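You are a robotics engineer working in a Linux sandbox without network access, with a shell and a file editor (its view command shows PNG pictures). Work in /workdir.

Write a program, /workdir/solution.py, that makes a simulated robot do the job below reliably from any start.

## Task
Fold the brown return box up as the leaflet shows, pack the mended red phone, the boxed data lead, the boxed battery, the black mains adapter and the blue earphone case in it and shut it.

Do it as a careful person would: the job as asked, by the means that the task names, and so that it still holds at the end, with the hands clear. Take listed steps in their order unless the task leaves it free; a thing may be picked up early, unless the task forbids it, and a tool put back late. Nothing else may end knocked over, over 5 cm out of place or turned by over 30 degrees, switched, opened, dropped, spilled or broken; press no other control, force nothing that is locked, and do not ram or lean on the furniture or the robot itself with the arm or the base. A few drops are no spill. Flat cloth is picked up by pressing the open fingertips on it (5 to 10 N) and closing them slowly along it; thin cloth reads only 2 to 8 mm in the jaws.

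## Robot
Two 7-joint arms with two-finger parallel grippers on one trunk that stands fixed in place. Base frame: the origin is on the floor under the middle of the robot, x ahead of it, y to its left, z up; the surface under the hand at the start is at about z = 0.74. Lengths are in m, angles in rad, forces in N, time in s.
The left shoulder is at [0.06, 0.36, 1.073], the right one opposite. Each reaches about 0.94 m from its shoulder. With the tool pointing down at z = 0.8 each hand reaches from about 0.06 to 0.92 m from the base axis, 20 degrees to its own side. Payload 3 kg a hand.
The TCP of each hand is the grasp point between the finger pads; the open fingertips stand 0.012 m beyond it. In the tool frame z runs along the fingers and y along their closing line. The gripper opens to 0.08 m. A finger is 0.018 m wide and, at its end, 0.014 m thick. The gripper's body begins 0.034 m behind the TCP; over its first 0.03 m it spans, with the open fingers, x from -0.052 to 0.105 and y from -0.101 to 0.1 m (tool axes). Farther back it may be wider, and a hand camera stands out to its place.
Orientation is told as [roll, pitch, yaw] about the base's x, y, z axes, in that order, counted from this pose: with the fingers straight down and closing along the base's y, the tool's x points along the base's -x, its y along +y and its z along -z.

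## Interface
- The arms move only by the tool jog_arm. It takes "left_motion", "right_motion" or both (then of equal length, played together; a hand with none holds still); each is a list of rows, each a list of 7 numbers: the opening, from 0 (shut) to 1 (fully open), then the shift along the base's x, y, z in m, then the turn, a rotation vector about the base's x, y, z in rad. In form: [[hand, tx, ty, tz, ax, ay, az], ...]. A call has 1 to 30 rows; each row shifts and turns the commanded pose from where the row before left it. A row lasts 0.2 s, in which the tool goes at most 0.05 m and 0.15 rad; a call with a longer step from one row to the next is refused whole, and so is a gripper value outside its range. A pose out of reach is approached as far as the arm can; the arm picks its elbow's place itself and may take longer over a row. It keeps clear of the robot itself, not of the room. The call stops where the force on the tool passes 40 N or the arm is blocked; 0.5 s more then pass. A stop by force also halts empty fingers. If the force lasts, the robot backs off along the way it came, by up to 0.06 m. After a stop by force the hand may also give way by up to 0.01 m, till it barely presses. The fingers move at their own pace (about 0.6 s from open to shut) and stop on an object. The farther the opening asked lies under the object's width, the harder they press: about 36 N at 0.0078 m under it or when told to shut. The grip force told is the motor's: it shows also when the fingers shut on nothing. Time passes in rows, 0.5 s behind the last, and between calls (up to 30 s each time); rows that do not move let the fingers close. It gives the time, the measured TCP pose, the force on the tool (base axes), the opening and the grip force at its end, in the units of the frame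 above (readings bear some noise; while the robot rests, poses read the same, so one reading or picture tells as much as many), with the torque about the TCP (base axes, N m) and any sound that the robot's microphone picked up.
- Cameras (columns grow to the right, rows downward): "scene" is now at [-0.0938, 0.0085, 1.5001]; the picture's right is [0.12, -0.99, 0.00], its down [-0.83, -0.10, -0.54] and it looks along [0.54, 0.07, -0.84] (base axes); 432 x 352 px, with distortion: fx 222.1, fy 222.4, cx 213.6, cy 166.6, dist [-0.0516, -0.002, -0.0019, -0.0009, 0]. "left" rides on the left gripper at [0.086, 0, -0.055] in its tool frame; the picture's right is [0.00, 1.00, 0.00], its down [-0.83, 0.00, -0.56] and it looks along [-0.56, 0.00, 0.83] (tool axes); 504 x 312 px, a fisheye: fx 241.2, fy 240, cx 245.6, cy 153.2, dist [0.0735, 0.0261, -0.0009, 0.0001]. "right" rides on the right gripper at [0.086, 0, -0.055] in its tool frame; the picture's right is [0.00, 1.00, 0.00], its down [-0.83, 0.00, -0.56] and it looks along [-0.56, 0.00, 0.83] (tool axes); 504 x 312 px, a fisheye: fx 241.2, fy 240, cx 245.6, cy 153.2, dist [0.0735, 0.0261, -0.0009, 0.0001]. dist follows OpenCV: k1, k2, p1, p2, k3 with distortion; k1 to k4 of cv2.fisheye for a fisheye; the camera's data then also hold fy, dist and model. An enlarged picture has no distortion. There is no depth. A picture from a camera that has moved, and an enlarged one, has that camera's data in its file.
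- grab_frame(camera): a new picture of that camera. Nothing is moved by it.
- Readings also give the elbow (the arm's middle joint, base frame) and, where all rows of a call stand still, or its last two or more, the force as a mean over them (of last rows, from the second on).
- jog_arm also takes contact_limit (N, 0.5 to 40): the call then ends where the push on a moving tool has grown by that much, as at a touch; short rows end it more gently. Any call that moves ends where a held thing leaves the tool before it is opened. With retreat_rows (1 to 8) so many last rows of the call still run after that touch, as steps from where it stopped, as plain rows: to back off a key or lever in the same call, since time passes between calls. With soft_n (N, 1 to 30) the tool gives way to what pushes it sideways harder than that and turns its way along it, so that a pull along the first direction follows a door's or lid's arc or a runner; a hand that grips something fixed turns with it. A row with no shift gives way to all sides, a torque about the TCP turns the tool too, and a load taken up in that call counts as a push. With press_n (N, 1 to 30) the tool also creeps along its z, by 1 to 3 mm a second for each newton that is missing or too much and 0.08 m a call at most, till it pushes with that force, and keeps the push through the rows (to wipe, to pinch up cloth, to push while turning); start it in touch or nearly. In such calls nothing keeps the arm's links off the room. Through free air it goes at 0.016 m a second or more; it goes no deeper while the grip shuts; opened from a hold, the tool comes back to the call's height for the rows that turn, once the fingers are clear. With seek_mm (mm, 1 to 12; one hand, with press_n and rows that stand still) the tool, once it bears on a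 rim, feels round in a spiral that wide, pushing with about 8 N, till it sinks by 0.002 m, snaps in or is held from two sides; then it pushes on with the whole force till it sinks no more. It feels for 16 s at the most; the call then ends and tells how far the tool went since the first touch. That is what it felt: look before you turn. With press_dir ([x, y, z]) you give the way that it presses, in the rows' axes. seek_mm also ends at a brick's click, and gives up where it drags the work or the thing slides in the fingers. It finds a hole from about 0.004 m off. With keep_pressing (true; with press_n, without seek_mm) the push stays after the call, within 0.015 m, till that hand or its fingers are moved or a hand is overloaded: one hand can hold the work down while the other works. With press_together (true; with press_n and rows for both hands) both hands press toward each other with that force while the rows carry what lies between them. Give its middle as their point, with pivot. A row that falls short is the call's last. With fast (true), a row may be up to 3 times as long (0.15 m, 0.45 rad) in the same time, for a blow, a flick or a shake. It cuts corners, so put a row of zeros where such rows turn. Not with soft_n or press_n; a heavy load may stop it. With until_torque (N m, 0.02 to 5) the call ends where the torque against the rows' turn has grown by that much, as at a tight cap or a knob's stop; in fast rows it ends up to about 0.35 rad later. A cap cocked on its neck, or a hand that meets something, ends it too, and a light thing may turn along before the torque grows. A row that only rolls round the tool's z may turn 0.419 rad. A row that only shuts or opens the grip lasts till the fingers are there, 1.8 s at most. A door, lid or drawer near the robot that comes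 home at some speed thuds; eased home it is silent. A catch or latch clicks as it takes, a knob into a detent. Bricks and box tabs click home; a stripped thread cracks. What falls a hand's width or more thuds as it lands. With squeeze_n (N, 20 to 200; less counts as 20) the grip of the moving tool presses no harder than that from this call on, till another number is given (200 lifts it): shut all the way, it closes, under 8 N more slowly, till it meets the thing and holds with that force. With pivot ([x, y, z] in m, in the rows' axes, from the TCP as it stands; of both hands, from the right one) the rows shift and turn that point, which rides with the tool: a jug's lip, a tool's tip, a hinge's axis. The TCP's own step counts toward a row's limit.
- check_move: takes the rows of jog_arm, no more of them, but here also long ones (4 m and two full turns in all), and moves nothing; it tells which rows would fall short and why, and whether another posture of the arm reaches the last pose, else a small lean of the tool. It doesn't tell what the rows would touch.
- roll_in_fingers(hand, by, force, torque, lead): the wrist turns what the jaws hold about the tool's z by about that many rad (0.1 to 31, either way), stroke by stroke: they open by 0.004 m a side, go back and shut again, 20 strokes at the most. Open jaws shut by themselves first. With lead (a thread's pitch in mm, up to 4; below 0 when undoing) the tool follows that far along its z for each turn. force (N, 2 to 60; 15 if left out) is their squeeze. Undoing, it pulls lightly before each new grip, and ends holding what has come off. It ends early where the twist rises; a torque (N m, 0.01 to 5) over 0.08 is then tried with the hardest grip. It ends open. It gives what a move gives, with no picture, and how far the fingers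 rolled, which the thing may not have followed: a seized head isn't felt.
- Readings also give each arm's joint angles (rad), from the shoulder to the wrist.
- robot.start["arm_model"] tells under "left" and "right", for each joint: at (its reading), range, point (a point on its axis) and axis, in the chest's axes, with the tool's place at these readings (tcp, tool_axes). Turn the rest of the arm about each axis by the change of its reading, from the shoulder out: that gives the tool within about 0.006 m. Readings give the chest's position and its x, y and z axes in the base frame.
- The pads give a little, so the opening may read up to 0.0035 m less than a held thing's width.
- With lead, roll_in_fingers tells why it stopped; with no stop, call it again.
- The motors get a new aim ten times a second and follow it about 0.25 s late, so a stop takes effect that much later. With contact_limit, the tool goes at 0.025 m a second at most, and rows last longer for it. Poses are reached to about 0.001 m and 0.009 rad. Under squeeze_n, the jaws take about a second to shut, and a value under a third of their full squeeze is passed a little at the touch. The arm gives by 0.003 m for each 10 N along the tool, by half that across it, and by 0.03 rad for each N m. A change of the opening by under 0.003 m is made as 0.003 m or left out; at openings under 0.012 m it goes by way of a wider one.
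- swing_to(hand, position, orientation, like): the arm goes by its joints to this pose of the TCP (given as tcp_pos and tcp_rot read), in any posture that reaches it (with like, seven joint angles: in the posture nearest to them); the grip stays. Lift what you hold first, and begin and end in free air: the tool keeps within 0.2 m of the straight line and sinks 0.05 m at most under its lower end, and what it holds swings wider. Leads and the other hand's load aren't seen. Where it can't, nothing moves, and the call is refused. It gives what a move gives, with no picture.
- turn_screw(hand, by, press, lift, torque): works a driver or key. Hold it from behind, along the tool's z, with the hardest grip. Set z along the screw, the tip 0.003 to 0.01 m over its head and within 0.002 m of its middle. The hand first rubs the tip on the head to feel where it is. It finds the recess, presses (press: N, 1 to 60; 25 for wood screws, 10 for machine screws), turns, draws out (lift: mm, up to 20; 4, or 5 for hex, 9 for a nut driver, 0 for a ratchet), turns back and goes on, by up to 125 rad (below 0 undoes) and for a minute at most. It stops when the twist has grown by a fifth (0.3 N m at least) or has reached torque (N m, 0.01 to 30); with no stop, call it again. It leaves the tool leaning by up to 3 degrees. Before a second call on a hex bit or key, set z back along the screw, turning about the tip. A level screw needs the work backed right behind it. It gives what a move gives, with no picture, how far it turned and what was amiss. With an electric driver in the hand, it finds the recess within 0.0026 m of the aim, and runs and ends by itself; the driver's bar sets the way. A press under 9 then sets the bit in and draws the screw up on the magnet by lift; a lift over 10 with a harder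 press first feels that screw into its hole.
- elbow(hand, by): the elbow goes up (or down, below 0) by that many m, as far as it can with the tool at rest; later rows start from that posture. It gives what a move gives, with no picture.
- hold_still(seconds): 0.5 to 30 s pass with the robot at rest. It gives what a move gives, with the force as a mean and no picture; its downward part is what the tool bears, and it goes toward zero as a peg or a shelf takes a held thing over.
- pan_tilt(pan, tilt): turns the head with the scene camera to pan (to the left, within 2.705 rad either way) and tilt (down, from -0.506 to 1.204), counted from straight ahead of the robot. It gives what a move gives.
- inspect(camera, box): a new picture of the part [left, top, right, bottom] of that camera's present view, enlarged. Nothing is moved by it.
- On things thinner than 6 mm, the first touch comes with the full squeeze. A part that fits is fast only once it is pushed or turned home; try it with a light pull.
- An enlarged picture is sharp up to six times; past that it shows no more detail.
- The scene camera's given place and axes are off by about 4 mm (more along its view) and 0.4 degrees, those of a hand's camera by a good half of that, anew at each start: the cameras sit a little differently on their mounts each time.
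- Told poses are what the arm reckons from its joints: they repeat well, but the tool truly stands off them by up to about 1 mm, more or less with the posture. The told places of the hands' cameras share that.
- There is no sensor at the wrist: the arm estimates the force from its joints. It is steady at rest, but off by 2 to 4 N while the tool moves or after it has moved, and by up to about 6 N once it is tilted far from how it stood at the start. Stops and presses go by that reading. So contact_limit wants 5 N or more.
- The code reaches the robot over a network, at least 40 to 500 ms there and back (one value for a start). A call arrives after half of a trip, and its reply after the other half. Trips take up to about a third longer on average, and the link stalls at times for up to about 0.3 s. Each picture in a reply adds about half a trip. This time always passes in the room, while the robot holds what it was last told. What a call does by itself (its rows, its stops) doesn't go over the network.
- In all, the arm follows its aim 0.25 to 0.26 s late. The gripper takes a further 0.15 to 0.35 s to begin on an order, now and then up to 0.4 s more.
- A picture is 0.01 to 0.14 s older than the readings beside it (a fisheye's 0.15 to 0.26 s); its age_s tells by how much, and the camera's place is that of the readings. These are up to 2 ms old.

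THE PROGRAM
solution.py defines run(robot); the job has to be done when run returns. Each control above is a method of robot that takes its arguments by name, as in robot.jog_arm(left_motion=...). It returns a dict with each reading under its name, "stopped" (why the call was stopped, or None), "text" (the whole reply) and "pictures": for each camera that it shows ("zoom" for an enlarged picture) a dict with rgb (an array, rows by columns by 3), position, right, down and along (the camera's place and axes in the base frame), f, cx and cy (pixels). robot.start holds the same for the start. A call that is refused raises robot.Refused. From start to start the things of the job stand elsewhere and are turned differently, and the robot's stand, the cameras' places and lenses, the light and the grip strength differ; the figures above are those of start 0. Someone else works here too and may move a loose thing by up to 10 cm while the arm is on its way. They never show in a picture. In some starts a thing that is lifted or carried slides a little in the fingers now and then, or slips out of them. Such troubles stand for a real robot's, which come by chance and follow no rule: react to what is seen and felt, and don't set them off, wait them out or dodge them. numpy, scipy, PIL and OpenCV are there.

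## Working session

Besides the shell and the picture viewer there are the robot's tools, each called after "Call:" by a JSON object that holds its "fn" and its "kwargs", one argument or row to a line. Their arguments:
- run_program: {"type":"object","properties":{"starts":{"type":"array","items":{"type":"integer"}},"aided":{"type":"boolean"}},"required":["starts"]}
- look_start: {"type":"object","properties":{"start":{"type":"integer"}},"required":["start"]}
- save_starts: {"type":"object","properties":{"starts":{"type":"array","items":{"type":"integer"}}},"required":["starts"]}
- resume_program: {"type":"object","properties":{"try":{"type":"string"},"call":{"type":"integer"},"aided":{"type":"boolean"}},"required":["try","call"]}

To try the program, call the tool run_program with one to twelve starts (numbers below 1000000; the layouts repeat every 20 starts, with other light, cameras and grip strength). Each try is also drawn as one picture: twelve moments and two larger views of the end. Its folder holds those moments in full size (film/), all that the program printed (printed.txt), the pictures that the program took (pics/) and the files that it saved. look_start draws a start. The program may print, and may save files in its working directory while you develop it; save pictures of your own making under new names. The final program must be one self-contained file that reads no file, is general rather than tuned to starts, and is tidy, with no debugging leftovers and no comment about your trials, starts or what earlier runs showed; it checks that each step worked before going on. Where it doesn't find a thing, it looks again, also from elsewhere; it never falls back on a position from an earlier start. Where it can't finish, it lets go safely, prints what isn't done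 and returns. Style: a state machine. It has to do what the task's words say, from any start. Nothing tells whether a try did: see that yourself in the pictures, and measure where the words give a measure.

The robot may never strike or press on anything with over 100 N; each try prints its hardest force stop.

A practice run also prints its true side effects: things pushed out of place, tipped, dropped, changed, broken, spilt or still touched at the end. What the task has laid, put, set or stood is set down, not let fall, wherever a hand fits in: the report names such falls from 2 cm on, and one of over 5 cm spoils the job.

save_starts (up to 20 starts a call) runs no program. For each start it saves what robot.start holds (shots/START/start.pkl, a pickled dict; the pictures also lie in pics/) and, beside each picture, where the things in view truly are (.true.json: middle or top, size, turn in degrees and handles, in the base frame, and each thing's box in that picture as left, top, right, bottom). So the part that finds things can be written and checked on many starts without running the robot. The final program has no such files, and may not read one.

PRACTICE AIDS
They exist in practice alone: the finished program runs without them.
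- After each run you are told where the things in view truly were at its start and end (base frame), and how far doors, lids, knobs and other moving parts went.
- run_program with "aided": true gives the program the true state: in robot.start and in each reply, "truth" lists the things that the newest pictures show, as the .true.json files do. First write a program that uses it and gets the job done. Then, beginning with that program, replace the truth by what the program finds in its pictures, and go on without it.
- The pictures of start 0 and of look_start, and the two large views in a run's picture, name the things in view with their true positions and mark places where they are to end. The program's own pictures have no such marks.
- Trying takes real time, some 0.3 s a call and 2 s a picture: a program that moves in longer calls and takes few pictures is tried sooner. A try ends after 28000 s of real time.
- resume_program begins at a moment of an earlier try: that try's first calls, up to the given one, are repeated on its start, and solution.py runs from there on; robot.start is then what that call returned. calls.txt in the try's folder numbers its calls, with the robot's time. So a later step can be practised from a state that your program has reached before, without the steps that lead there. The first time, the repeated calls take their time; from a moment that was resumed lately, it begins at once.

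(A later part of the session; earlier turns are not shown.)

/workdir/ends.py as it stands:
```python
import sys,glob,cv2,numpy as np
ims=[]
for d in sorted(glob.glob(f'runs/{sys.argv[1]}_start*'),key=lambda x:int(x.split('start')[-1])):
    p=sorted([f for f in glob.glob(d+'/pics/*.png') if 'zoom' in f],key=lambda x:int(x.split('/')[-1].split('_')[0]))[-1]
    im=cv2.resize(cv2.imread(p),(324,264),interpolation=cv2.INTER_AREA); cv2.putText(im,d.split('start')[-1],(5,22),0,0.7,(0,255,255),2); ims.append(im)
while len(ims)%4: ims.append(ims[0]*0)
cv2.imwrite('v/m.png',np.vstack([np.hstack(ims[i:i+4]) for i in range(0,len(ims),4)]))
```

Call:
{"fn": "run_program", "kwargs": {
  "starts": [40,42,44,45,46,51,52,55,56,58],
  "aided": false
}}

```text
start 40: the program ran to its end; ended at 1326 s after 618 calls; force stops 0; side effects: none; picture: runs/111_start40/film.png
truly, at the start (base frame, m): brown return box middle [0.434, 0.16, 0.741], turned 3.0 degrees; mended red phone middle [0.329, -0.192, 0.752], turned -90.0 degrees; brown return box inside top [0.434, 0.162, 0.743], turned 3.0 degrees; boxed data lead middle [0.404, -0.174, 0.752], turned -90.0 degrees; boxed battery middle [0.478, -0.212, 0.752], turned -90.0 degrees; black mains adapter middle [0.549, -0.168, 0.754], turned -90.0 degrees; blue earphone case middle [0.599, -0.23, 0.753], turned -90.0 degrees; box leaflet middle [0.789, 0.08, 0.873], turned -89.0 degrees; brown return box right side middle [0.576, 0.167, 0.741], turned to 0.0 degrees (shut 90.0, open 0.0); white charging lead middle [0.567, -0.31, 0.742]; brown return box right back ear middle [0.57, 0.284, 0.741], turned to 0.0 degrees (shut 90.0, open 0.0); brown return box right front ear middle [0.581, 0.049, 0.741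], turned to -0.0 degrees (shut 90.0, open 0.0); black charging lead middle [0.567, -0.434, 0.742]; wide plug middle [0.667, -0.336, 0.744], turned -90.0 degrees; round pin plug middle [0.67, -0.408, 0.744], turned -90.0 degrees; small flat plug middle [0.666, -0.284, 0.744], turned -90.0 degrees
truly, at the end (base frame, m): brown return box middle [0.515, -0.008, 0.741], turned 0.0 degrees; mended red phone middle [0.473, -0.045, 0.751], turned 0.0 degrees; brown return box inside top [0.515, -0.006, 0.743], turned 0.0 degrees; boxed data lead middle [0.571, -0.044, 0.751], turned -179.0 degrees; boxed battery middle [0.45, 0.03, 0.751], turned 0.0 degrees; black mains adapter middle [0.522, 0.031, 0.753], turned -180.0 degrees; blue earphone case middle [0.59, 0.036, 0.752], turned 180.0 degrees; black charging lead middle [0.567, -0.434, 0.742]; white charging lead middle [0.568, -0.558, 0.742]; white charging lead middle [0.567, -0.31, 0.742]; wide plug middle [0.667, -0.46, 0.744], turned -90.0 degrees; round pin plug middle [0.67, -0.408, 0.744], turned -90.0 degrees; small flat plug middle [0.666, -0.532, 0.744], turned -90.0 degrees; wide plug middle [0.667, -0.336, 0.744], turned -90.0 degrees; grey goods tray middle [0.461, -0.192, 0.744], turned -90.0 degrees; wide plug middle [0.667, -0.584, 0.744], turned -90.0 degrees
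truly, parts that move: brown return box right side turns from 90 (shut) to 0 (open) degrees: 0 at the start, 0 to 147 on the way, 89.6 at the end; brown return box right back ear turns from 90 (shut) to 0 (open) degrees: 0 at the start, -27.9 to 172 on the way, 90.4 at the end; brown return box right front ear turns from 90 (shut) to 0 (open) degrees: -0 at the start, -27.9 to 172 on the way, 89.6 at the end; brown return box lid flap turns from 90 (shut) to 0 (open) degrees: -0 at the start, -0 to 125.1 on the way, 87.7 at the end; brown return box lid turns from 90 (shut) to 0 (open) degrees: 0 at the start, -0.1 to 92.1 on the way, 92.1 at the end; brown return box right lid wing turns from 90 (shut) to 0 (open) degrees: 0 at the start, 0 to 167.1 on the way, 92.3 at the end; brown return box left lid wing turns from 90 (shut) to 0 (open) degrees: 0 at the start, 0 to 167 on the way, 93 at the end; brown return box back wall turns from 90 (shut) to 0 (open) degrees: -0 at the start, -0.5 to 90.4 on the way, 88 at the end
find the things: the blank isn't in sight

start 42: the program ran to its end; ended at 1307 s after 655 calls; force stops 0; side effects: none; picture: runs/111_start42/film.png
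truly, at the start (base frame, m): brown return box middle [0.523, 0.264, 0.741], turned -9.0 degrees; mended red phone middle [0.376, -0.093, 0.752], turned -90.0 degrees; brown return box inside top [0.523, 0.265, 0.743], turned -9.0 degrees; boxed data lead middle [0.451, -0.075, 0.752], turned -90.0 degrees; boxed battery middle [0.525, -0.113, 0.752], turned -90.0 degrees; black mains adapter middle [0.596, -0.069, 0.754], turned -90.0 degrees; blue earphone case middle [0.646, -0.131, 0.753], turned -90.0 degrees; white charging lead middle [0.617, -0.21, 0.742]; grey goods tray middle [0.508, -0.093, 0.744], turned -90.0 degrees; brown return box right side middle [0.663, 0.24, 0.741], turned to 0.0 degrees (shut 90.0, open 0.0); black charging lead middle [0.617, -0.334, 0.742]; brown return box front wall middle [0.503, 0.143, 0.741], turned to -0.0 degrees (shut 90.0, open 0.0); small flat plug middle [0.716, -0.184, 0.744], turned -90.0 degrees; wide plug middle [0.717, -0.236, 0.744], turned -90.0 degrees; brown return box right front ear middle [0.643, 0.124, 0.741], turned to -0.0 degrees (shut 90.0, open 0.0); brown return box back wall middle [0.543, 0.384, 0.741], turned to -0.0 degrees (shut 90.0, open 0.0)
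truly, at the end (base frame, m): brown return box middle [0.515, 0.084, 0.741], turned 0.0 degrees; mended red phone middle [0.473, 0.047, 0.751], turned 1.0 degrees; brown return box inside top [0.515, 0.085, 0.743], turned 0.0 degrees; boxed data lead middle [0.572, 0.047, 0.751], turned -179.0 degrees; boxed battery middle [0.449, 0.121, 0.751], turned 1.0 degrees; black mains adapter middle [0.522, 0.121, 0.753], turned -179.0 degrees; blue earphone case middle [0.588, 0.124, 0.752], turned -180.0 degrees; white charging lead middle [0.617, -0.458, 0.742]; black charging lead middle [0.617, -0.334, 0.742]; small flat plug middle [0.716, -0.432, 0.744], turned -90.0 degrees; wide plug middle [0.717, -0.484, 0.744], turned -90.0 degrees; wide plug middle [0.717, -0.36, 0.744], turned -90.0 degrees; white charging lead middle [0.617, -0.21, 0.742]; wide plug middle [0.717, -0.556, 0.744], turned -90.0 degrees; round pin plug middle [0.72, -0.308, 0.744], turned -90.0 degrees; wide plug middle [0.717, -0.236, 0.744], turned -90.0 degrees
truly, parts that move: brown return box right side turns from 90 (shut) to 0 (open) degrees: 0 at the start, 0 to 146.9 on the way, 88.8 at the end; brown return box front wall turns from 90 (shut) to 0 (open) degrees: -0 at the start, -0 to 90.4 on the way, 89.6 at the end; brown return box right front ear turns from 90 (shut) to 0 (open) degrees: -0 at the start, -27.9 to 172 on the way, 89.6 at the end; brown return box back wall turns from 90 (shut) to 0 (open) degrees: -0 at the start, -0.8 to 90.5 on the way, 88.5 at the end; brown return box left lid wing turns from 90 (shut) to 0 (open) degrees: 0 at the start, 0 to 168.7 on the way, 93.1 at the end; brown return box lid turns from 90 (shut) to 0 (open) degrees: 0 at the start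, 0 to 91.6 on the way, 91.6 at the end; brown return box left back ear turns from 90 (shut) to 0 (open) degrees: 0 at the start, -27.9 to 171.9 on the way, 92.6 at the end; brown return box lid flap turns from 90 (shut) to 0 (open) degrees: -0 at the start, -0 to 126.4 on the way, 88.3 at the end

start 44: the program ran to its end; ended at 1216 s after 616 calls; force stops 0; side effects: none; picture: runs/111_start44/film.png
truly, at the start (base frame, m): brown return box middle [0.49, 0.185, 0.741], turned 3.0 degrees; mended red phone middle [0.376, -0.143, 0.752], turned -90.0 degrees; brown return box inside top [0.49, 0.187, 0.743], turned 3.0 degrees; boxed data lead middle [0.451, -0.125, 0.752], turned -90.0 degrees; boxed battery middle [0.525, -0.163, 0.752], turned -90.0 degrees; black mains adapter middle [0.596, -0.119, 0.754], turned -90.0 degrees; blue earphone case middle [0.646, -0.181, 0.753], turned -90.0 degrees; brown return box right side middle [0.632, 0.193, 0.741], turned to 0.0 degrees (shut 90.0, open 0.0); brown return box back wall middle [0.483, 0.307, 0.741], turned to -0.0 degrees (shut 90.0, open 0.0); brown return box right back ear middle [0.625, 0.311, 0.741], turned to 0.0 degrees (shut 90.0, open 0.0); brown return box front wall middle [0.497, 0.063, 0.741], turned to -0.0 degrees (shut 90.0, open 0.0); brown return box right front ear middle [0.639, 0.076, 0.741], turned to -0.0 degrees (shut 90.0, open 0.0); white charging lead middle [0.617, -0.26, 0.742]; brown return box wall top middle [0.499, 0.029, 0.741], turned to -0.0 degrees (shut 90.0, open 0.0); grey goods tray middle [0.508, -0.143, 0.744], turned -90.0 degrees; brown return box left side middle [0.349, 0.177, 0.741], turned to 0.0 degrees (shut 90.0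, open 0.0)
truly, at the end (base frame, m): brown return box middle [0.515, 0.037, 0.741], turned 1.0 degrees; mended red phone middle [0.474, 0.0, 0.751], turned 1.0 degrees; brown return box inside top [0.515, 0.038, 0.743], turned 1.0 degrees; boxed data lead middle [0.571, 0.001, 0.751], turned -178.0 degrees; boxed battery middle [0.449, 0.076, 0.751], turned 0.0 degrees; black mains adapter middle [0.524, 0.076, 0.753], turned -180.0 degrees; blue earphone case middle [0.592, 0.08, 0.752], turned -179.0 degrees; black charging lead middle [0.617, -0.384, 0.742]; white charging lead middle [0.617, -0.508, 0.742]; white charging lead middle [0.617, -0.26, 0.742]; wide plug middle [0.717, -0.41, 0.744], turned -90.0 degrees; small flat plug middle [0.716, -0.482, 0.744], turned -90.0 degrees; round pin plug middle [0.72, -0.358, 0.744], turned -90.0 degrees; wide plug middle [0.717, -0.534, 0.744], turned -90.0 degrees; grey goods tray middle [0.508, -0.143, 0.744], turned -90.0 degrees; wide plug middle [0.717, -0.286, 0.744], turned -90.0 degrees
truly, parts that move: brown return box right side turns from 90 (shut) to 0 (open) degrees: 0 at the start, 0 to 146.9 on the way, 88.9 at the end; brown return box back wall turns from 90 (shut) to 0 (open) degrees: -0 at the start, -0.6 to 90.4 on the way, 87.9 at the end; brown return box right back ear turns from 90 (shut) to 0 (open) degrees: 0 at the start, -27.9 to 172 on the way, 90.1 at the end; brown return box front wall turns from 90 (shut) to 0 (open) degrees: -0 at the start, -0 to 90.4 on the way, 89.6 at the end; brown return box right front ear turns from 90 (shut) to 0 (open) degrees: -0 at the start, -27.9 to 171.3 on the way, 89.6 at the end; brown return box wall top turns from 90 (shut) to 0 (open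) degrees: -0 at the start, -1.4 to 96.3 on the way, 81.2 at the end; brown return box left side turns from 90 (shut) to 0 (open) degrees: 0 at the start, 0 to 146.4 on the way, 88.9 at the end; brown return box lid flap turns from 90 (shut) to 0 (open) degrees: 0 at the start, 0 to 125.8 on the way, 88.1 at the end

start 45: the program ran to its end; ended at 1101 s after 616 calls; force stops 0; side effects: none; picture: runs/111_start45/film.png
truly, at the start (base frame, m): brown return box middle [0.454, 0.137, 0.741], turned -8.0 degrees; mended red phone middle [0.326, -0.193, 0.752], turned -90.0 degrees; brown return box inside top [0.455, 0.138, 0.743], turned -8.0 degrees; boxed data lead middle [0.401, -0.175, 0.752], turned -90.0 degrees; boxed battery middle [0.475, -0.213, 0.752], turned -90.0 degrees; black mains adapter middle [0.546, -0.169, 0.754], turned -90.0 degrees; blue earphone case middle [0.596, -0.231, 0.753], turned -90.0 degrees; brown return box right back ear middle [0.611, 0.234, 0.741], turned to 0.0 degrees (shut 90.0, open 0.0); brown return box right side middle [0.595, 0.117, 0.741], turned to 0.0 degrees (shut 90.0, open 0.0); brown return box right lid wing middle [0.617, 0.36, 0.741], turned to 0.0 degrees (shut 90.0, open 0.0); white charging lead middle [0.567, -0.31, 0.742]; brown return box back wall middle [0.471, 0.258, 0.741], turned to -0.0 degrees (shut 90.0, open 0.0); grey goods tray middle [0.458, -0.193, 0.744], turned -90.0 degrees; box leaflet middle [0.772, -0.015, 0.873], turned -88.0 degrees; black charging lead middle [0.567, -0.434, 0.742]; brown return box lid middle [0.487, 0.374, 0.741], turned to 0.0 degrees (shut 90.0, open 0.0)
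truly, at the end (base frame, m): brown return box middle [0.499, -0.019, 0.741], turned 0.0 degrees; mended red phone middle [0.456, -0.055, 0.751], turned 0.0 degrees; brown return box inside top [0.499, -0.017, 0.743], turned 0.0 degrees; boxed data lead middle [0.554, -0.056, 0.751], turned -179.0 degrees; boxed battery middle [0.434, 0.02, 0.751], turned 0.0 degrees; black mains adapter middle [0.508, 0.02, 0.753], turned -180.0 degrees; blue earphone case middle [0.574, 0.022, 0.752], turned 179.0 degrees; black charging lead middle [0.567, -0.434, 0.742]; white charging lead middle [0.568, -0.558, 0.742]; white charging lead middle [0.567, -0.31, 0.742]; wide plug middle [0.667, -0.46, 0.744], turned -90.0 degrees; round pin plug middle [0.67, -0.408, 0.744], turned -90.0 degrees; small flat plug middle [0.666, -0.532, 0.744], turned -90.0 degrees; wide plug middle [0.667, -0.336, 0.744], turned -90.0 degrees; grey goods tray middle [0.454, -0.193, 0.744], turned -90.0 degrees; wide plug middle [0.667, -0.584, 0.744], turned -90.0 degrees
truly, parts that move: brown return box right back ear turns from 90 (shut) to 0 (open) degrees: 0 at the start, -34.8 to 172 on the way, 90.2 at the end; brown return box right side turns from 90 (shut) to 0 (open) degrees: 0 at the start, 0 to 148.5 on the way, 89.3 at the end; brown return box right lid wing turns from 90 (shut) to 0 (open) degrees: 0 at the start, 0 to 166.8 on the way, 89.8 at the end; brown return box back wall turns from 90 (shut) to 0 (open) degrees: -0 at the start, -0.7 to 90.4 on the way, 88.3 at the end; brown return box lid turns from 90 (shut) to 0 (open) degrees: 0 at the start, 0 to 92.1 on the way, 92.1 at the end; brown return box lid flap turns from 90 (shut) to 0 (open) degrees: -0 at the start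, -0 to 126.8 on the way, 87.8 at the end; brown return box left lid wing turns from 90 (shut) to 0 (open) degrees: 0 at the start, 0 to 168.2 on the way, 90.7 at the end; brown return box left back ear turns from 90 (shut) to 0 (open) degrees: 0 at the start, -27.9 to 172 on the way, 90.2 at the end

start 46: the program ran to its end; ended at 1212 s after 623 calls; force stops 0; side effects: none; picture: runs/111_start46/film.png
truly, at the start (base frame, m): brown return box middle [0.516, 0.127, 0.741], turned -18.0 degrees; mended red phone middle [0.376, -0.193, 0.752], turned -90.0 degrees; brown return box inside top [0.517, 0.128, 0.743], turned -18.0 degrees; boxed data lead middle [0.451, -0.175, 0.752], turned -90.0 degrees; boxed battery middle [0.525, -0.213, 0.752], turned -90.0 degrees; black mains adapter middle [0.596, -0.169, 0.754], turned -90.0 degrees; blue earphone case middle [0.646, -0.231, 0.753], turned -90.0 degrees; brown return box front wall middle [0.479, 0.01, 0.741], turned to -0.0 degrees (shut 90.0, open 0.0); brown return box right side middle [0.652, 0.083, 0.741], turned to 0.0 degrees (shut 90.0, open 0.0); brown return box wall top middle [0.469, -0.022, 0.741], turned to -0.0 degrees (shut 90.0, open 0.0); brown return box back wall middle [0.553, 0.243, 0.741], turned to -0.0 degrees (shut 90.0, open 0.0); brown return box left side middle [0.381, 0.17, 0.741], turned to 0.0 degrees (shut 90.0, open 0.0); brown return box right front ear middle [0.616, -0.029, 0.741], turned to -0.0 degrees (shut 90.0, open 0.0); brown return box inner wall middle [0.459, -0.054, 0.741], turned to -0.0 degrees (shut 90.0, open 0.0); brown return box left front ear middle [0.345, 0.058, 0.741], turned to -0.0 degrees (shut 90.0, open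 0.0); brown return box right back ear middle [0.687, 0.196, 0.741], turned to 0.0 degrees (shut 90.0, open 0.0)
truly, at the end (base frame, m): brown return box middle [0.516, -0.014, 0.741], turned 0.0 degrees; mended red phone middle [0.472, -0.05, 0.751], turned 0.0 degrees; brown return box inside top [0.516, -0.012, 0.743], turned 0.0 degrees; boxed data lead middle [0.569, -0.049, 0.751], turned -179.0 degrees; boxed battery middle [0.451, 0.025, 0.751], turned 0.0 degrees; black mains adapter middle [0.521, 0.026, 0.753], turned -178.0 degrees; blue earphone case middle [0.592, 0.029, 0.752], turned 179.0 degrees; black charging lead middle [0.617, -0.434, 0.742]; white charging lead middle [0.618, -0.558, 0.742]; white charging lead middle [0.617, -0.31, 0.742]; grey goods tray middle [0.508, -0.193, 0.744], turned -90.0 degrees; wide plug middle [0.717, -0.46, 0.744], turned -90.0 degrees; round pin plug middle [0.72, -0.408, 0.744], turned -90.0 degrees; small flat plug middle [0.716, -0.532, 0.744], turned -90.0 degrees; wide plug middle [0.717, -0.336, 0.744], turned -90.0 degrees; brown return box wall top middle [0.516, -0.102, 0.803], turned to 81.0 degrees (shut 90.0, open 0.0)
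truly, parts that move: brown return box front wall turns from 90 (shut) to 0 (open) degrees: -0 at the start, -0 to 90.4 on the way, 89.6 at the end; brown return box right side turns from 90 (shut) to 0 (open) degrees: 0 at the start, 0 to 147 on the way, 88.8 at the end; brown return box wall top turns from 90 (shut) to 0 (open) degrees: -0 at the start, -1.4 to 98.2 on the way, 81 at the end; brown return box back wall turns from 90 (shut) to 0 (open) degrees: -0 at the start, -0.7 to 90.4 on the way, 87.9 at the end; brown return box left side turns from 90 (shut) to 0 (open) degrees: 0 at the start, 0 to 147 on the way, 88.8 at the end; brown return box right front ear turns from 90 (shut) to 0 (open) degrees: -0 at the start, -27.9 to 172 on the way, 89.6 at the end; brown return box inner wall turns from 90 (shut) to 0 (open) degrees: -0 at the start, -1 to 112.5 on the way, 98.2 at the end; brown return box left front ear turns from 90 (shut) to 0 (open) degrees: -0 at the start, -27.9 to 172 on the way, 89.6 at the end

start 51: the program ran to its end; ended at 1120 s after 612 calls; force stops 0; side effects: none; picture: runs/111_start51/film.png
truly, at the start (base frame, m): brown return box middle [0.518, 0.129, 0.741], turned 5.0 degrees; mended red phone middle [0.426, -0.193, 0.752], turned -90.0 degrees; brown return box inside top [0.518, 0.13, 0.743], turned 5.0 degrees; boxed data lead middle [0.501, -0.175, 0.752], turned -90.0 degrees; boxed battery middle [0.575, -0.213, 0.752], turned -90.0 degrees; black mains adapter middle [0.646, -0.169, 0.754], turned -90.0 degrees; blue earphone case middle [0.696, -0.231, 0.753], turned -90.0 degrees; brown return box right side middle [0.66, 0.14, 0.741], turned to 0.0 degrees (shut 90.0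, open 0.0); brown return box front wall middle [0.528, 0.007, 0.741], turned to -0.0 degrees (shut 90.0, open 0.0); brown return box back wall middle [0.508, 0.251, 0.741], turned to -0.0 degrees (shut 90.0, open 0.0); brown return box right front ear middle [0.669, 0.023, 0.741], turned to -0.0 degrees (shut 90.0, open 0.0); brown return box right back ear middle [0.65, 0.257, 0.741], turned to 0.0 degrees (shut 90.0, open 0.0); black charging lead middle [0.667, -0.434, 0.742]; brown return box wall top middle [0.531, -0.027, 0.741], turned to -0.0 degrees (shut 90.0, open 0.0); white charging lead middle [0.667, -0.31, 0.742]; brown return box inner wall middle [0.533, -0.06, 0.741], turned to -0.0 degrees (shut 90.0, open 0.0)
truly, at the end (base frame, m): brown return box middle [0.516, -0.017, 0.741], turned 0.0 degrees; mended red phone middle [0.473, -0.053, 0.751], turned 0.0 degrees; brown return box inside top [0.516, -0.015, 0.743], turned 0.0 degrees; boxed data lead middle [0.569, -0.052, 0.751], turned -180.0 degrees; boxed battery middle [0.452, 0.024, 0.751], turned 0.0 degrees; black mains adapter middle [0.522, 0.022, 0.753], turned 180.0 degrees; blue earphone case middle [0.592, 0.025, 0.752], turned -180.0 degrees; black charging lead middle [0.667, -0.434, 0.742]; white charging lead middle [0.668, -0.558, 0.742]; white charging lead middle [0.667, -0.31, 0.742]; grey goods tray middle [0.558, -0.193, 0.744], turned -90.0 degrees; brown return box wall top middle [0.517, -0.105, 0.803], turned to 81.2 degrees (shut 90.0, open 0.0); brown return box left front ear middle [0.435, -0.106, 0.772], turned to 89.6 degrees (shut 90.0, open 0.0); brown return box front wall middle [0.517, -0.109, 0.772], turned to 89.6 degrees (shut 90.0, open 0.0);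 wide plug middle [0.767, -0.46, 0.744], turned -90.0 degrees; brown return box inner wall middle [0.517, -0.102, 0.774], turned to 98.1 degrees (shut 90.0, open 0.0)
truly, parts that move: brown return box right side turns from 90 (shut) to 0 (open) degrees: 0 at the start, 0 to 148.9 on the way, 90.7 at the end; brown return box front wall turns from 90 (shut) to 0 (open) degrees: -0 at the start, -0 to 90.4 on the way, 89.6 at the end; brown return box back wall turns from 90 (shut) to 0 (open) degrees: -0 at the start, -0.8 to 90.4 on the way, 87.9 at the end; brown return box right front ear turns from 90 (shut) to 0 (open) degrees: -0 at the start, -36.3 to 170.6 on the way, 89.6 at the end; brown return box right back ear turns from 90 (shut) to 0 (open) degrees: 0 at the start, -36.3 to 170.8 on the way, 90.1 at the end; brown return box wall top turns from 90 (shut) to 0 (open) degrees: -0 at the start, -1.3 to 97.3 on the way, 81.2 at the end; brown return box inner wall turns from 90 (shut) to 0 (open) degrees: -0 at the start, -0.9 to 108.2 on the way, 98.1 at the end; brown return box lid flap turns from 90 (shut) to 0 (open) degrees: 0 at the start, 0 to 124.4 on the way, 87.8 at the end

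start 52: the program ran to its end; ended at 1371 s after 680 calls; force stops 0; side effects: none; picture: runs/111_start52/film.png
truly, at the start (base frame, m): brown return box middle [0.453, 0.175, 0.741], turned -17.0 degrees; mended red phone middle [0.369, -0.143, 0.752], turned -90.0 degrees; brown return box inside top [0.454, 0.176, 0.743], turned -17.0 degrees; boxed data lead middle [0.444, -0.125, 0.752], turned -90.0 degrees; boxed battery middle [0.518, -0.164, 0.752], turned -90.0 degrees; black mains adapter middle [0.589, -0.12, 0.754], turned -90.0 degrees; blue earphone case middle [0.639, -0.182, 0.753], turned -90.0 degrees; brown return box right back ear middle [0.623, 0.246, 0.741], turned to 0.0 degrees (shut 90.0, open 0.0); brown return box right side middle [0.589, 0.133, 0.741], turned to 0.0 degrees (shut 90.0, open 0.0); brown return box right lid wing middle [0.649, 0.369, 0.741], turned to 0.0 degrees (shut 90.0, open 0.0); brown return box back wall middle [0.489, 0.292, 0.741], turned to -0.0 degrees (shut 90.0, open 0.0); box leaflet middle [0.829, 0.073, 0.873], turned -81.0 degrees; black charging lead middle [0.617, -0.384, 0.742]; white charging lead middle [0.617, -0.26, 0.742]; brown return box lid middle [0.523, 0.404, 0.741], turned to 0.0 degrees (shut 90.0, open 0.0); brown return box right front ear middle [0.555, 0.021, 0.741], turned to -0.0 degrees (shut 90.0, open 0.0)
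truly, at the end (base frame, m): brown return box middle [0.514, 0.041, 0.741], turned 1.0 degrees; mended red phone middle [0.47, 0.005, 0.751], turned 0.0 degrees; brown return box inside top [0.514, 0.043, 0.743], turned 1.0 degrees; boxed data lead middle [0.568, 0.005, 0.751], turned -179.0 degrees; boxed battery middle [0.447, 0.079, 0.751], turned 1.0 degrees; black mains adapter middle [0.523, 0.079, 0.753], turned -178.0 degrees; blue earphone case middle [0.587, 0.082, 0.752], turned 179.0 degrees; black charging lead middle [0.617, -0.384, 0.742]; white charging lead middle [0.617, -0.508, 0.742]; white charging lead middle [0.617, -0.26, 0.742]; wide plug middle [0.717, -0.41, 0.744], turned -90.0 degrees; small flat plug middle [0.716, -0.482, 0.744], turned -90.0 degrees; round pin plug middle [0.72, -0.358, 0.744], turned -90.0 degrees; wide plug middle [0.717, -0.534, 0.744], turned -90.0 degrees; grey goods tray middle [0.501, -0.143, 0.744], turned -90.0 degrees; wide plug middle [0.717, -0.286, 0.744], turned -90.0 degrees
truly, parts that move: brown return box right back ear turns from 90 (shut) to 0 (open) degrees: 0 at the start, -27.9 to 170 on the way, 91 at the end; brown return box right side turns from 90 (shut) to 0 (open) degrees: 0 at the start, 0 to 147 on the way, 89 at the end; brown return box right lid wing turns from 90 (shut) to 0 (open) degrees: 0 at the start, 0 to 166.5 on the way, 91 at the end; brown return box back wall turns from 90 (shut) to 0 (open) degrees: -0 at the start, -0.5 to 90.4 on the way, 88 at the end; brown return box lid turns from 90 (shut) to 0 (open) degrees: 0 at the start, 0 to 92.3 on the way, 92.3 at the end; brown return box right front ear turns from 90 (shut) to 0 (open) degrees: -0 at the start, -27.9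 to 169.8 on the way, 89.6 at the end; brown return box left lid wing turns from 90 (shut) to 0 (open) degrees: 0 at the start, 0 to 167.3 on the way, 92.4 at the end; brown return box lid flap turns from 90 (shut) to 0 (open) degrees: 0 at the start, 0 to 134.9 on the way, 87.6 at the end
shut the lid: the lid isn't down

start 55: the program ran to its end; ended at 1141 s after 617 calls; force stops 0; side effects: none; picture: runs/111_start55/film.png
truly, at the start (base frame, m): brown return box middle [0.443, 0.209, 0.741], turned -1.0 degrees; mended red phone middle [0.326, -0.093, 0.752], turned -90.0 degrees; brown return box inside top [0.443, 0.211, 0.743], turned -1.0 degrees; boxed data lead middle [0.401, -0.075, 0.752], turned -90.0 degrees; boxed battery middle [0.475, -0.113, 0.752], turned -90.0 degrees; black mains adapter middle [0.546, -0.069, 0.754], turned -90.0 degrees; blue earphone case middle [0.596, -0.131, 0.753], turned -90.0 degrees; brown return box right side middle [0.585, 0.206, 0.741], turned to 0.0 degrees (shut 90.0, open 0.0); brown return box right back ear middle [0.588, 0.324, 0.741], turned to 0.0 degrees (shut 90.0, open 0.0); brown return box right front ear middle [0.583, 0.088, 0.741], turned to -0.0 degrees (shut 90.0, open 0.0); brown return box back wall middle [0.446, 0.331, 0.741], turned to -0.0 degrees (shut 90.0, open 0.0); brown return box front wall middle [0.441, 0.087, 0.741], turned to -0.0 degrees (shut 90.0, open 0.0); box leaflet middle [0.789, 0.18, 0.873], turned -93.0 degrees; brown return box wall top middle [0.44, 0.053, 0.741], turned to -0.0 degrees (shut 90.0, open 0.0); brown return box inner wall middle [0.439, 0.019, 0.741], turned to -0.0 degrees (shut 90.0, open 0.0); brown return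 box left side middle [0.301, 0.212, 0.741], turned to 0.0 degrees (shut 90.0, open 0.0)
truly, at the end (base frame, m): brown return box middle [0.513, 0.085, 0.741], turned 0.0 degrees; mended red phone middle [0.471, 0.047, 0.751], turned 1.0 degrees; brown return box inside top [0.513, 0.086, 0.743], turned 0.0 degrees; boxed data lead middle [0.571, 0.047, 0.751], turned 179.0 degrees; boxed battery middle [0.448, 0.123, 0.751], turned 0.0 degrees; black mains adapter middle [0.522, 0.124, 0.753], turned -179.0 degrees; blue earphone case middle [0.592, 0.128, 0.752], turned -175.0 degrees; white charging lead middle [0.567, -0.458, 0.742]; black charging lead middle [0.567, -0.334, 0.742]; small flat plug middle [0.666, -0.432, 0.744], turned -90.0 degrees; wide plug middle [0.667, -0.484, 0.744], turned -90.0 degrees; wide plug middle [0.667, -0.36, 0.744], turned -90.0 degrees; wide plug middle [0.667, -0.556, 0.744], turned -90.0 degrees; round pin plug middle [0.67, -0.308, 0.744], turned -90.0 degrees; white charging lead middle [0.567, -0.21, 0.742]; wide plug middle [0.667, -0.236, 0.744], turned -90.0 degrees
truly, parts that move: brown return box right side turns from 90 (shut) to 0 (open) degrees: 0 at the start, 0 to 147.1 on the way, 89.3 at the end; brown return box right back ear turns from 90 (shut) to 0 (open) degrees: 0 at the start, -28 to 172 on the way, 90.1 at the end; brown return box right front ear turns from 90 (shut) to 0 (open) degrees: -0 at the start, -28.1 to 172 on the way, 89.6 at the end; brown return box back wall turns from 90 (shut) to 0 (open) degrees: -0 at the start, -0.8 to 90.4 on the way, 88 at the end; brown return box front wall turns from 90 (shut) to 0 (open) degrees: -0 at the start, -0 to 90.4 on the way, 89.6 at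 the end; brown return box wall top turns from 90 (shut) to 0 (open) degrees: -0 at the start, -0.4 to 97.3 on the way, 81.1 at the end; brown return box inner wall turns from 90 (shut) to 0 (open) degrees: -0 at the start, -0.1 to 109.9 on the way, 98.2 at the end; brown return box left side turns from 90 (shut) to 0 (open) degrees: 0 at the start, 0 to 151.1 on the way, 91 at the end

start 56: the program ran to its end; ended at 1152 s after 623 calls; force stops 0; side effects: home adapter was dropped, not set down; black mains adapter was let fall 6 cm into its place; picture: runs/111_start56/film.png
truly, at the start (base frame, m): brown return box middle [0.466, 0.262, 0.741], turned -8.0 degrees; mended red phone middle [0.376, -0.093, 0.752], turned -90.0 degrees; brown return box inside top [0.467, 0.264, 0.743], turned -8.0 degrees; boxed data lead middle [0.451, -0.075, 0.752], turned -90.0 degrees; boxed battery middle [0.525, -0.113, 0.752], turned -90.0 degrees; black mains adapter middle [0.596, -0.069, 0.754], turned -90.0 degrees; blue earphone case middle [0.646, -0.131, 0.753], turned -90.0 degrees; brown return box front wall middle [0.449, 0.141, 0.741], turned to -0.0 degrees (shut 90.0, open 0.0); white charging lead middle [0.617, -0.21, 0.742]; brown return box wall top middle [0.444, 0.108, 0.741], turned to -0.0 degrees (shut 90.0, open 0.0); grey goods tray middle [0.508, -0.093, 0.744], turned -90.0 degrees; brown return box right side middle [0.607, 0.241, 0.741], turned to 0.0 degrees (shut 90.0, open 0.0); brown return box inner wall middle [0.439, 0.075, 0.741], turned to -0.0 degrees (shut 90.0, open 0.0); brown return box right front ear middle [0.59, 0.125, 0.741], turned to -0.0 degrees (shut 90.0, open 0.0); brown return box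 left side middle [0.326, 0.283, 0.741], turned to 0.0 degrees (shut 90.0, open 0.0); small flat plug middle [0.716, -0.184, 0.744], turned -90.0 degrees
truly, at the end (base frame, m): brown return box middle [0.516, 0.084, 0.741], turned 1.0 degrees; mended red phone middle [0.472, 0.046, 0.751], turned 0.0 degrees; brown return box inside top [0.516, 0.086, 0.743], turned 1.0 degrees; boxed data lead middle [0.57, 0.05, 0.751], turned -180.0 degrees; boxed battery middle [0.451, 0.122, 0.751], turned 0.0 degrees; black mains adapter middle [0.554, 0.031, 0.77], turned -151.0 degrees; blue earphone case middle [0.592, 0.124, 0.752], turned -179.0 degrees; white charging lead middle [0.617, -0.458, 0.742]; black charging lead middle [0.617, -0.334, 0.742]; small flat plug middle [0.716, -0.432, 0.744], turned -90.0 degrees; wide plug middle [0.717, -0.484, 0.744], turned -90.0 degrees; wide plug middle [0.717, -0.36, 0.744], turned -90.0 degrees; white charging lead middle [0.617, -0.21, 0.742]; wide plug middle [0.717, -0.556, 0.744], turned -90.0 degrees; round pin plug middle [0.72, -0.308, 0.744], turned -90.0 degrees; grey goods tray middle [0.508, -0.093, 0.744], turned -90.0 degrees
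truly, parts that move: brown return box front wall turns from 90 (shut) to 0 (open) degrees: -0 at the start, -0 to 90.4 on the way, 89.6 at the end; brown return box wall top turns from 90 (shut) to 0 (open) degrees: -0 at the start, -1.2 to 97 on the way, 81.8 at the end; brown return box right side turns from 90 (shut) to 0 (open) degrees: 0 at the start, 0 to 147.1 on the way, 88.9 at the end; brown return box inner wall turns from 90 (shut) to 0 (open) degrees: -0 at the start, -0.9 to 111.1 on the way, 97.4 at the end; brown return box right front ear turns from 90 (shut) to 0 (open) degrees: -0 at the start, -28.2 to 172 on the way, 89.6 at the end; brown return box left side turns from 90 (shut) to 0 (open) degrees: 0 at the start, 0 to 146 on the way, 88.9 at the end; brown return box left lid wing turns from 90 (shut) to 0 (open) degrees: 0 at the start, 0 to 167.1 on the way, 90.5 at the end; brown return box lid turns from 90 (shut) to 0 (open) degrees: 0 at the start, 0 to 92 on the way, 92 at the end
pack the mains adapter: stopped in row 12 (right hand): the held thing left the tool; the commanded pose is now the measured one

start 58: the program ran to its end; ended at 1112 s after 598 calls; force stops 0; side effects: none; picture: runs/111_start58/film.png
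truly, at the start (base frame, m): brown return box middle [0.627, 0.213, 0.741], turned 7.0 degrees; mended red phone middle [0.476, -0.093, 0.752], turned -90.0 degrees; brown return box inside top [0.626, 0.214, 0.743], turned 7.0 degrees; boxed data lead middle [0.551, -0.075, 0.752], turned -90.0 degrees; boxed battery middle [0.625, -0.113, 0.752], turned -90.0 degrees; black mains adapter middle [0.696, -0.069, 0.754], turned -90.0 degrees; blue earphone case middle [0.746, -0.131, 0.753], turned -90.0 degrees; grey goods tray middle [0.608, -0.093, 0.744], turned -90.0 degrees; brown return box left back ear middle [0.472, 0.314, 0.741], turned to 0.0 degrees (shut 90.0, open 0.0); brown return box left side middle [0.485, 0.197, 0.741], turned to 0.0 degrees (shut 90.0, open 0.0); white charging lead middle [0.717, -0.21, 0.742]; brown return box inner wall middle [0.648, 0.025, 0.741], turned to -0.0 degrees (shut 90.0, open 0.0); brown return box left front ear middle [0.499, 0.08, 0.741], turned to -0.0 degrees (shut 90.0, open 0.0); brown return box back wall middle [0.613, 0.334, 0.741], turned to -0.0 degrees (shut 90.0, open 0.0); brown return box left lid wing middle [0.469, 0.439, 0.741], turned to 0.0 degrees (shut 90.0, open 0.0); black charging lead middle [0.717, -0.334, 0.742]
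truly, at the end (base frame, m): brown return box middle [0.528, 0.082, 0.741], turned 1.0 degrees; mended red phone middle [0.486, 0.045, 0.751], turned 2.0 degrees; brown return box inside top [0.528, 0.084, 0.743], turned 1.0 degrees; boxed data lead middle [0.583, 0.047, 0.751], turned -179.0 degrees; boxed battery middle [0.463, 0.12, 0.751], turned 0.0 degrees; black mains adapter middle [0.534, 0.122, 0.753], turned -178.0 degrees; blue earphone case middle [0.604, 0.124, 0.752], turned -179.0 degrees; white charging lead middle [0.717, -0.458, 0.742]; black charging lead middle [0.717, -0.334, 0.742]; white charging lead middle [0.717, -0.21, 0.742]
truly, parts that move: brown return box left back ear turns from 90 (shut) to 0 (open) degrees: 0 at the start, -37.4 to 170.9 on the way, 89.5 at the end; brown return box left side turns from 90 (shut) to 0 (open) degrees: 0 at the start, 0 to 149.1 on the way, 89.8 at the end; brown return box inner wall turns from 90 (shut) to 0 (open) degrees: -0 at the start, -0.9 to 112.1 on the way, 99.9 at the end; brown return box left front ear turns from 90 (shut) to 0 (open) degrees: -0 at the start, -37.4 to 172 on the way, 89.6 at the end; brown return box back wall turns from 90 (shut) to 0 (open) degrees: -0 at the start, -0.9 to 90.4 on the way, 88.1 at the end; brown return box left lid wing turns from 90 (shut) to 0 (open) degrees: 0 at the start, 0 to 167.8 on the way, 90.7 at the end; brown return box lid flap turns from 90 (shut) to 0 (open) degrees: 0 at the start, 0 to 125.8 on the way, 88 at the end; brown return box lid turns from 90 (shut) to 0 (open) degrees: 0 at the start, 0 to 91.9 on the way, 91.9 at the end
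```

```bash
cd /workdir; ls; cmp solution.py final_111.py && echo same; python3 ends.py 111; wc -l src/*
```

```text
_t.py
build.py
dev_hook.py
drop.sh
dv.py
ends.py
final_102.py
final_111.py
kin.py
last.sh
lib.py
mk.sh
mont.py
pics
py
runs
shots
sm.py
solution.py
src
src_082
src_089
src_092
src_098
src_101
src_105
src_111
start0
t_bench.py
t_cal.py
t_crease.py
t_crease2.py
t_g2.py
t_g3.py
t_goods.py
t_moved.py
t_out.py
t_set.py
t_tray.py
tr.sh
v
vis.py
w.sh
x1.py
x2.py
x3.py
x4.py
x5.py
x6.py
x6b.py
same
  230 src/a_motion.py
  121 src/b_box.py
  255 src/c_vision.py
  203 src/d_bench.py
   44 src/e_eyes.py
  196 src/f_folds.py
  488 src/g_job.py
   19 src/h_run.py
 1556 total
```

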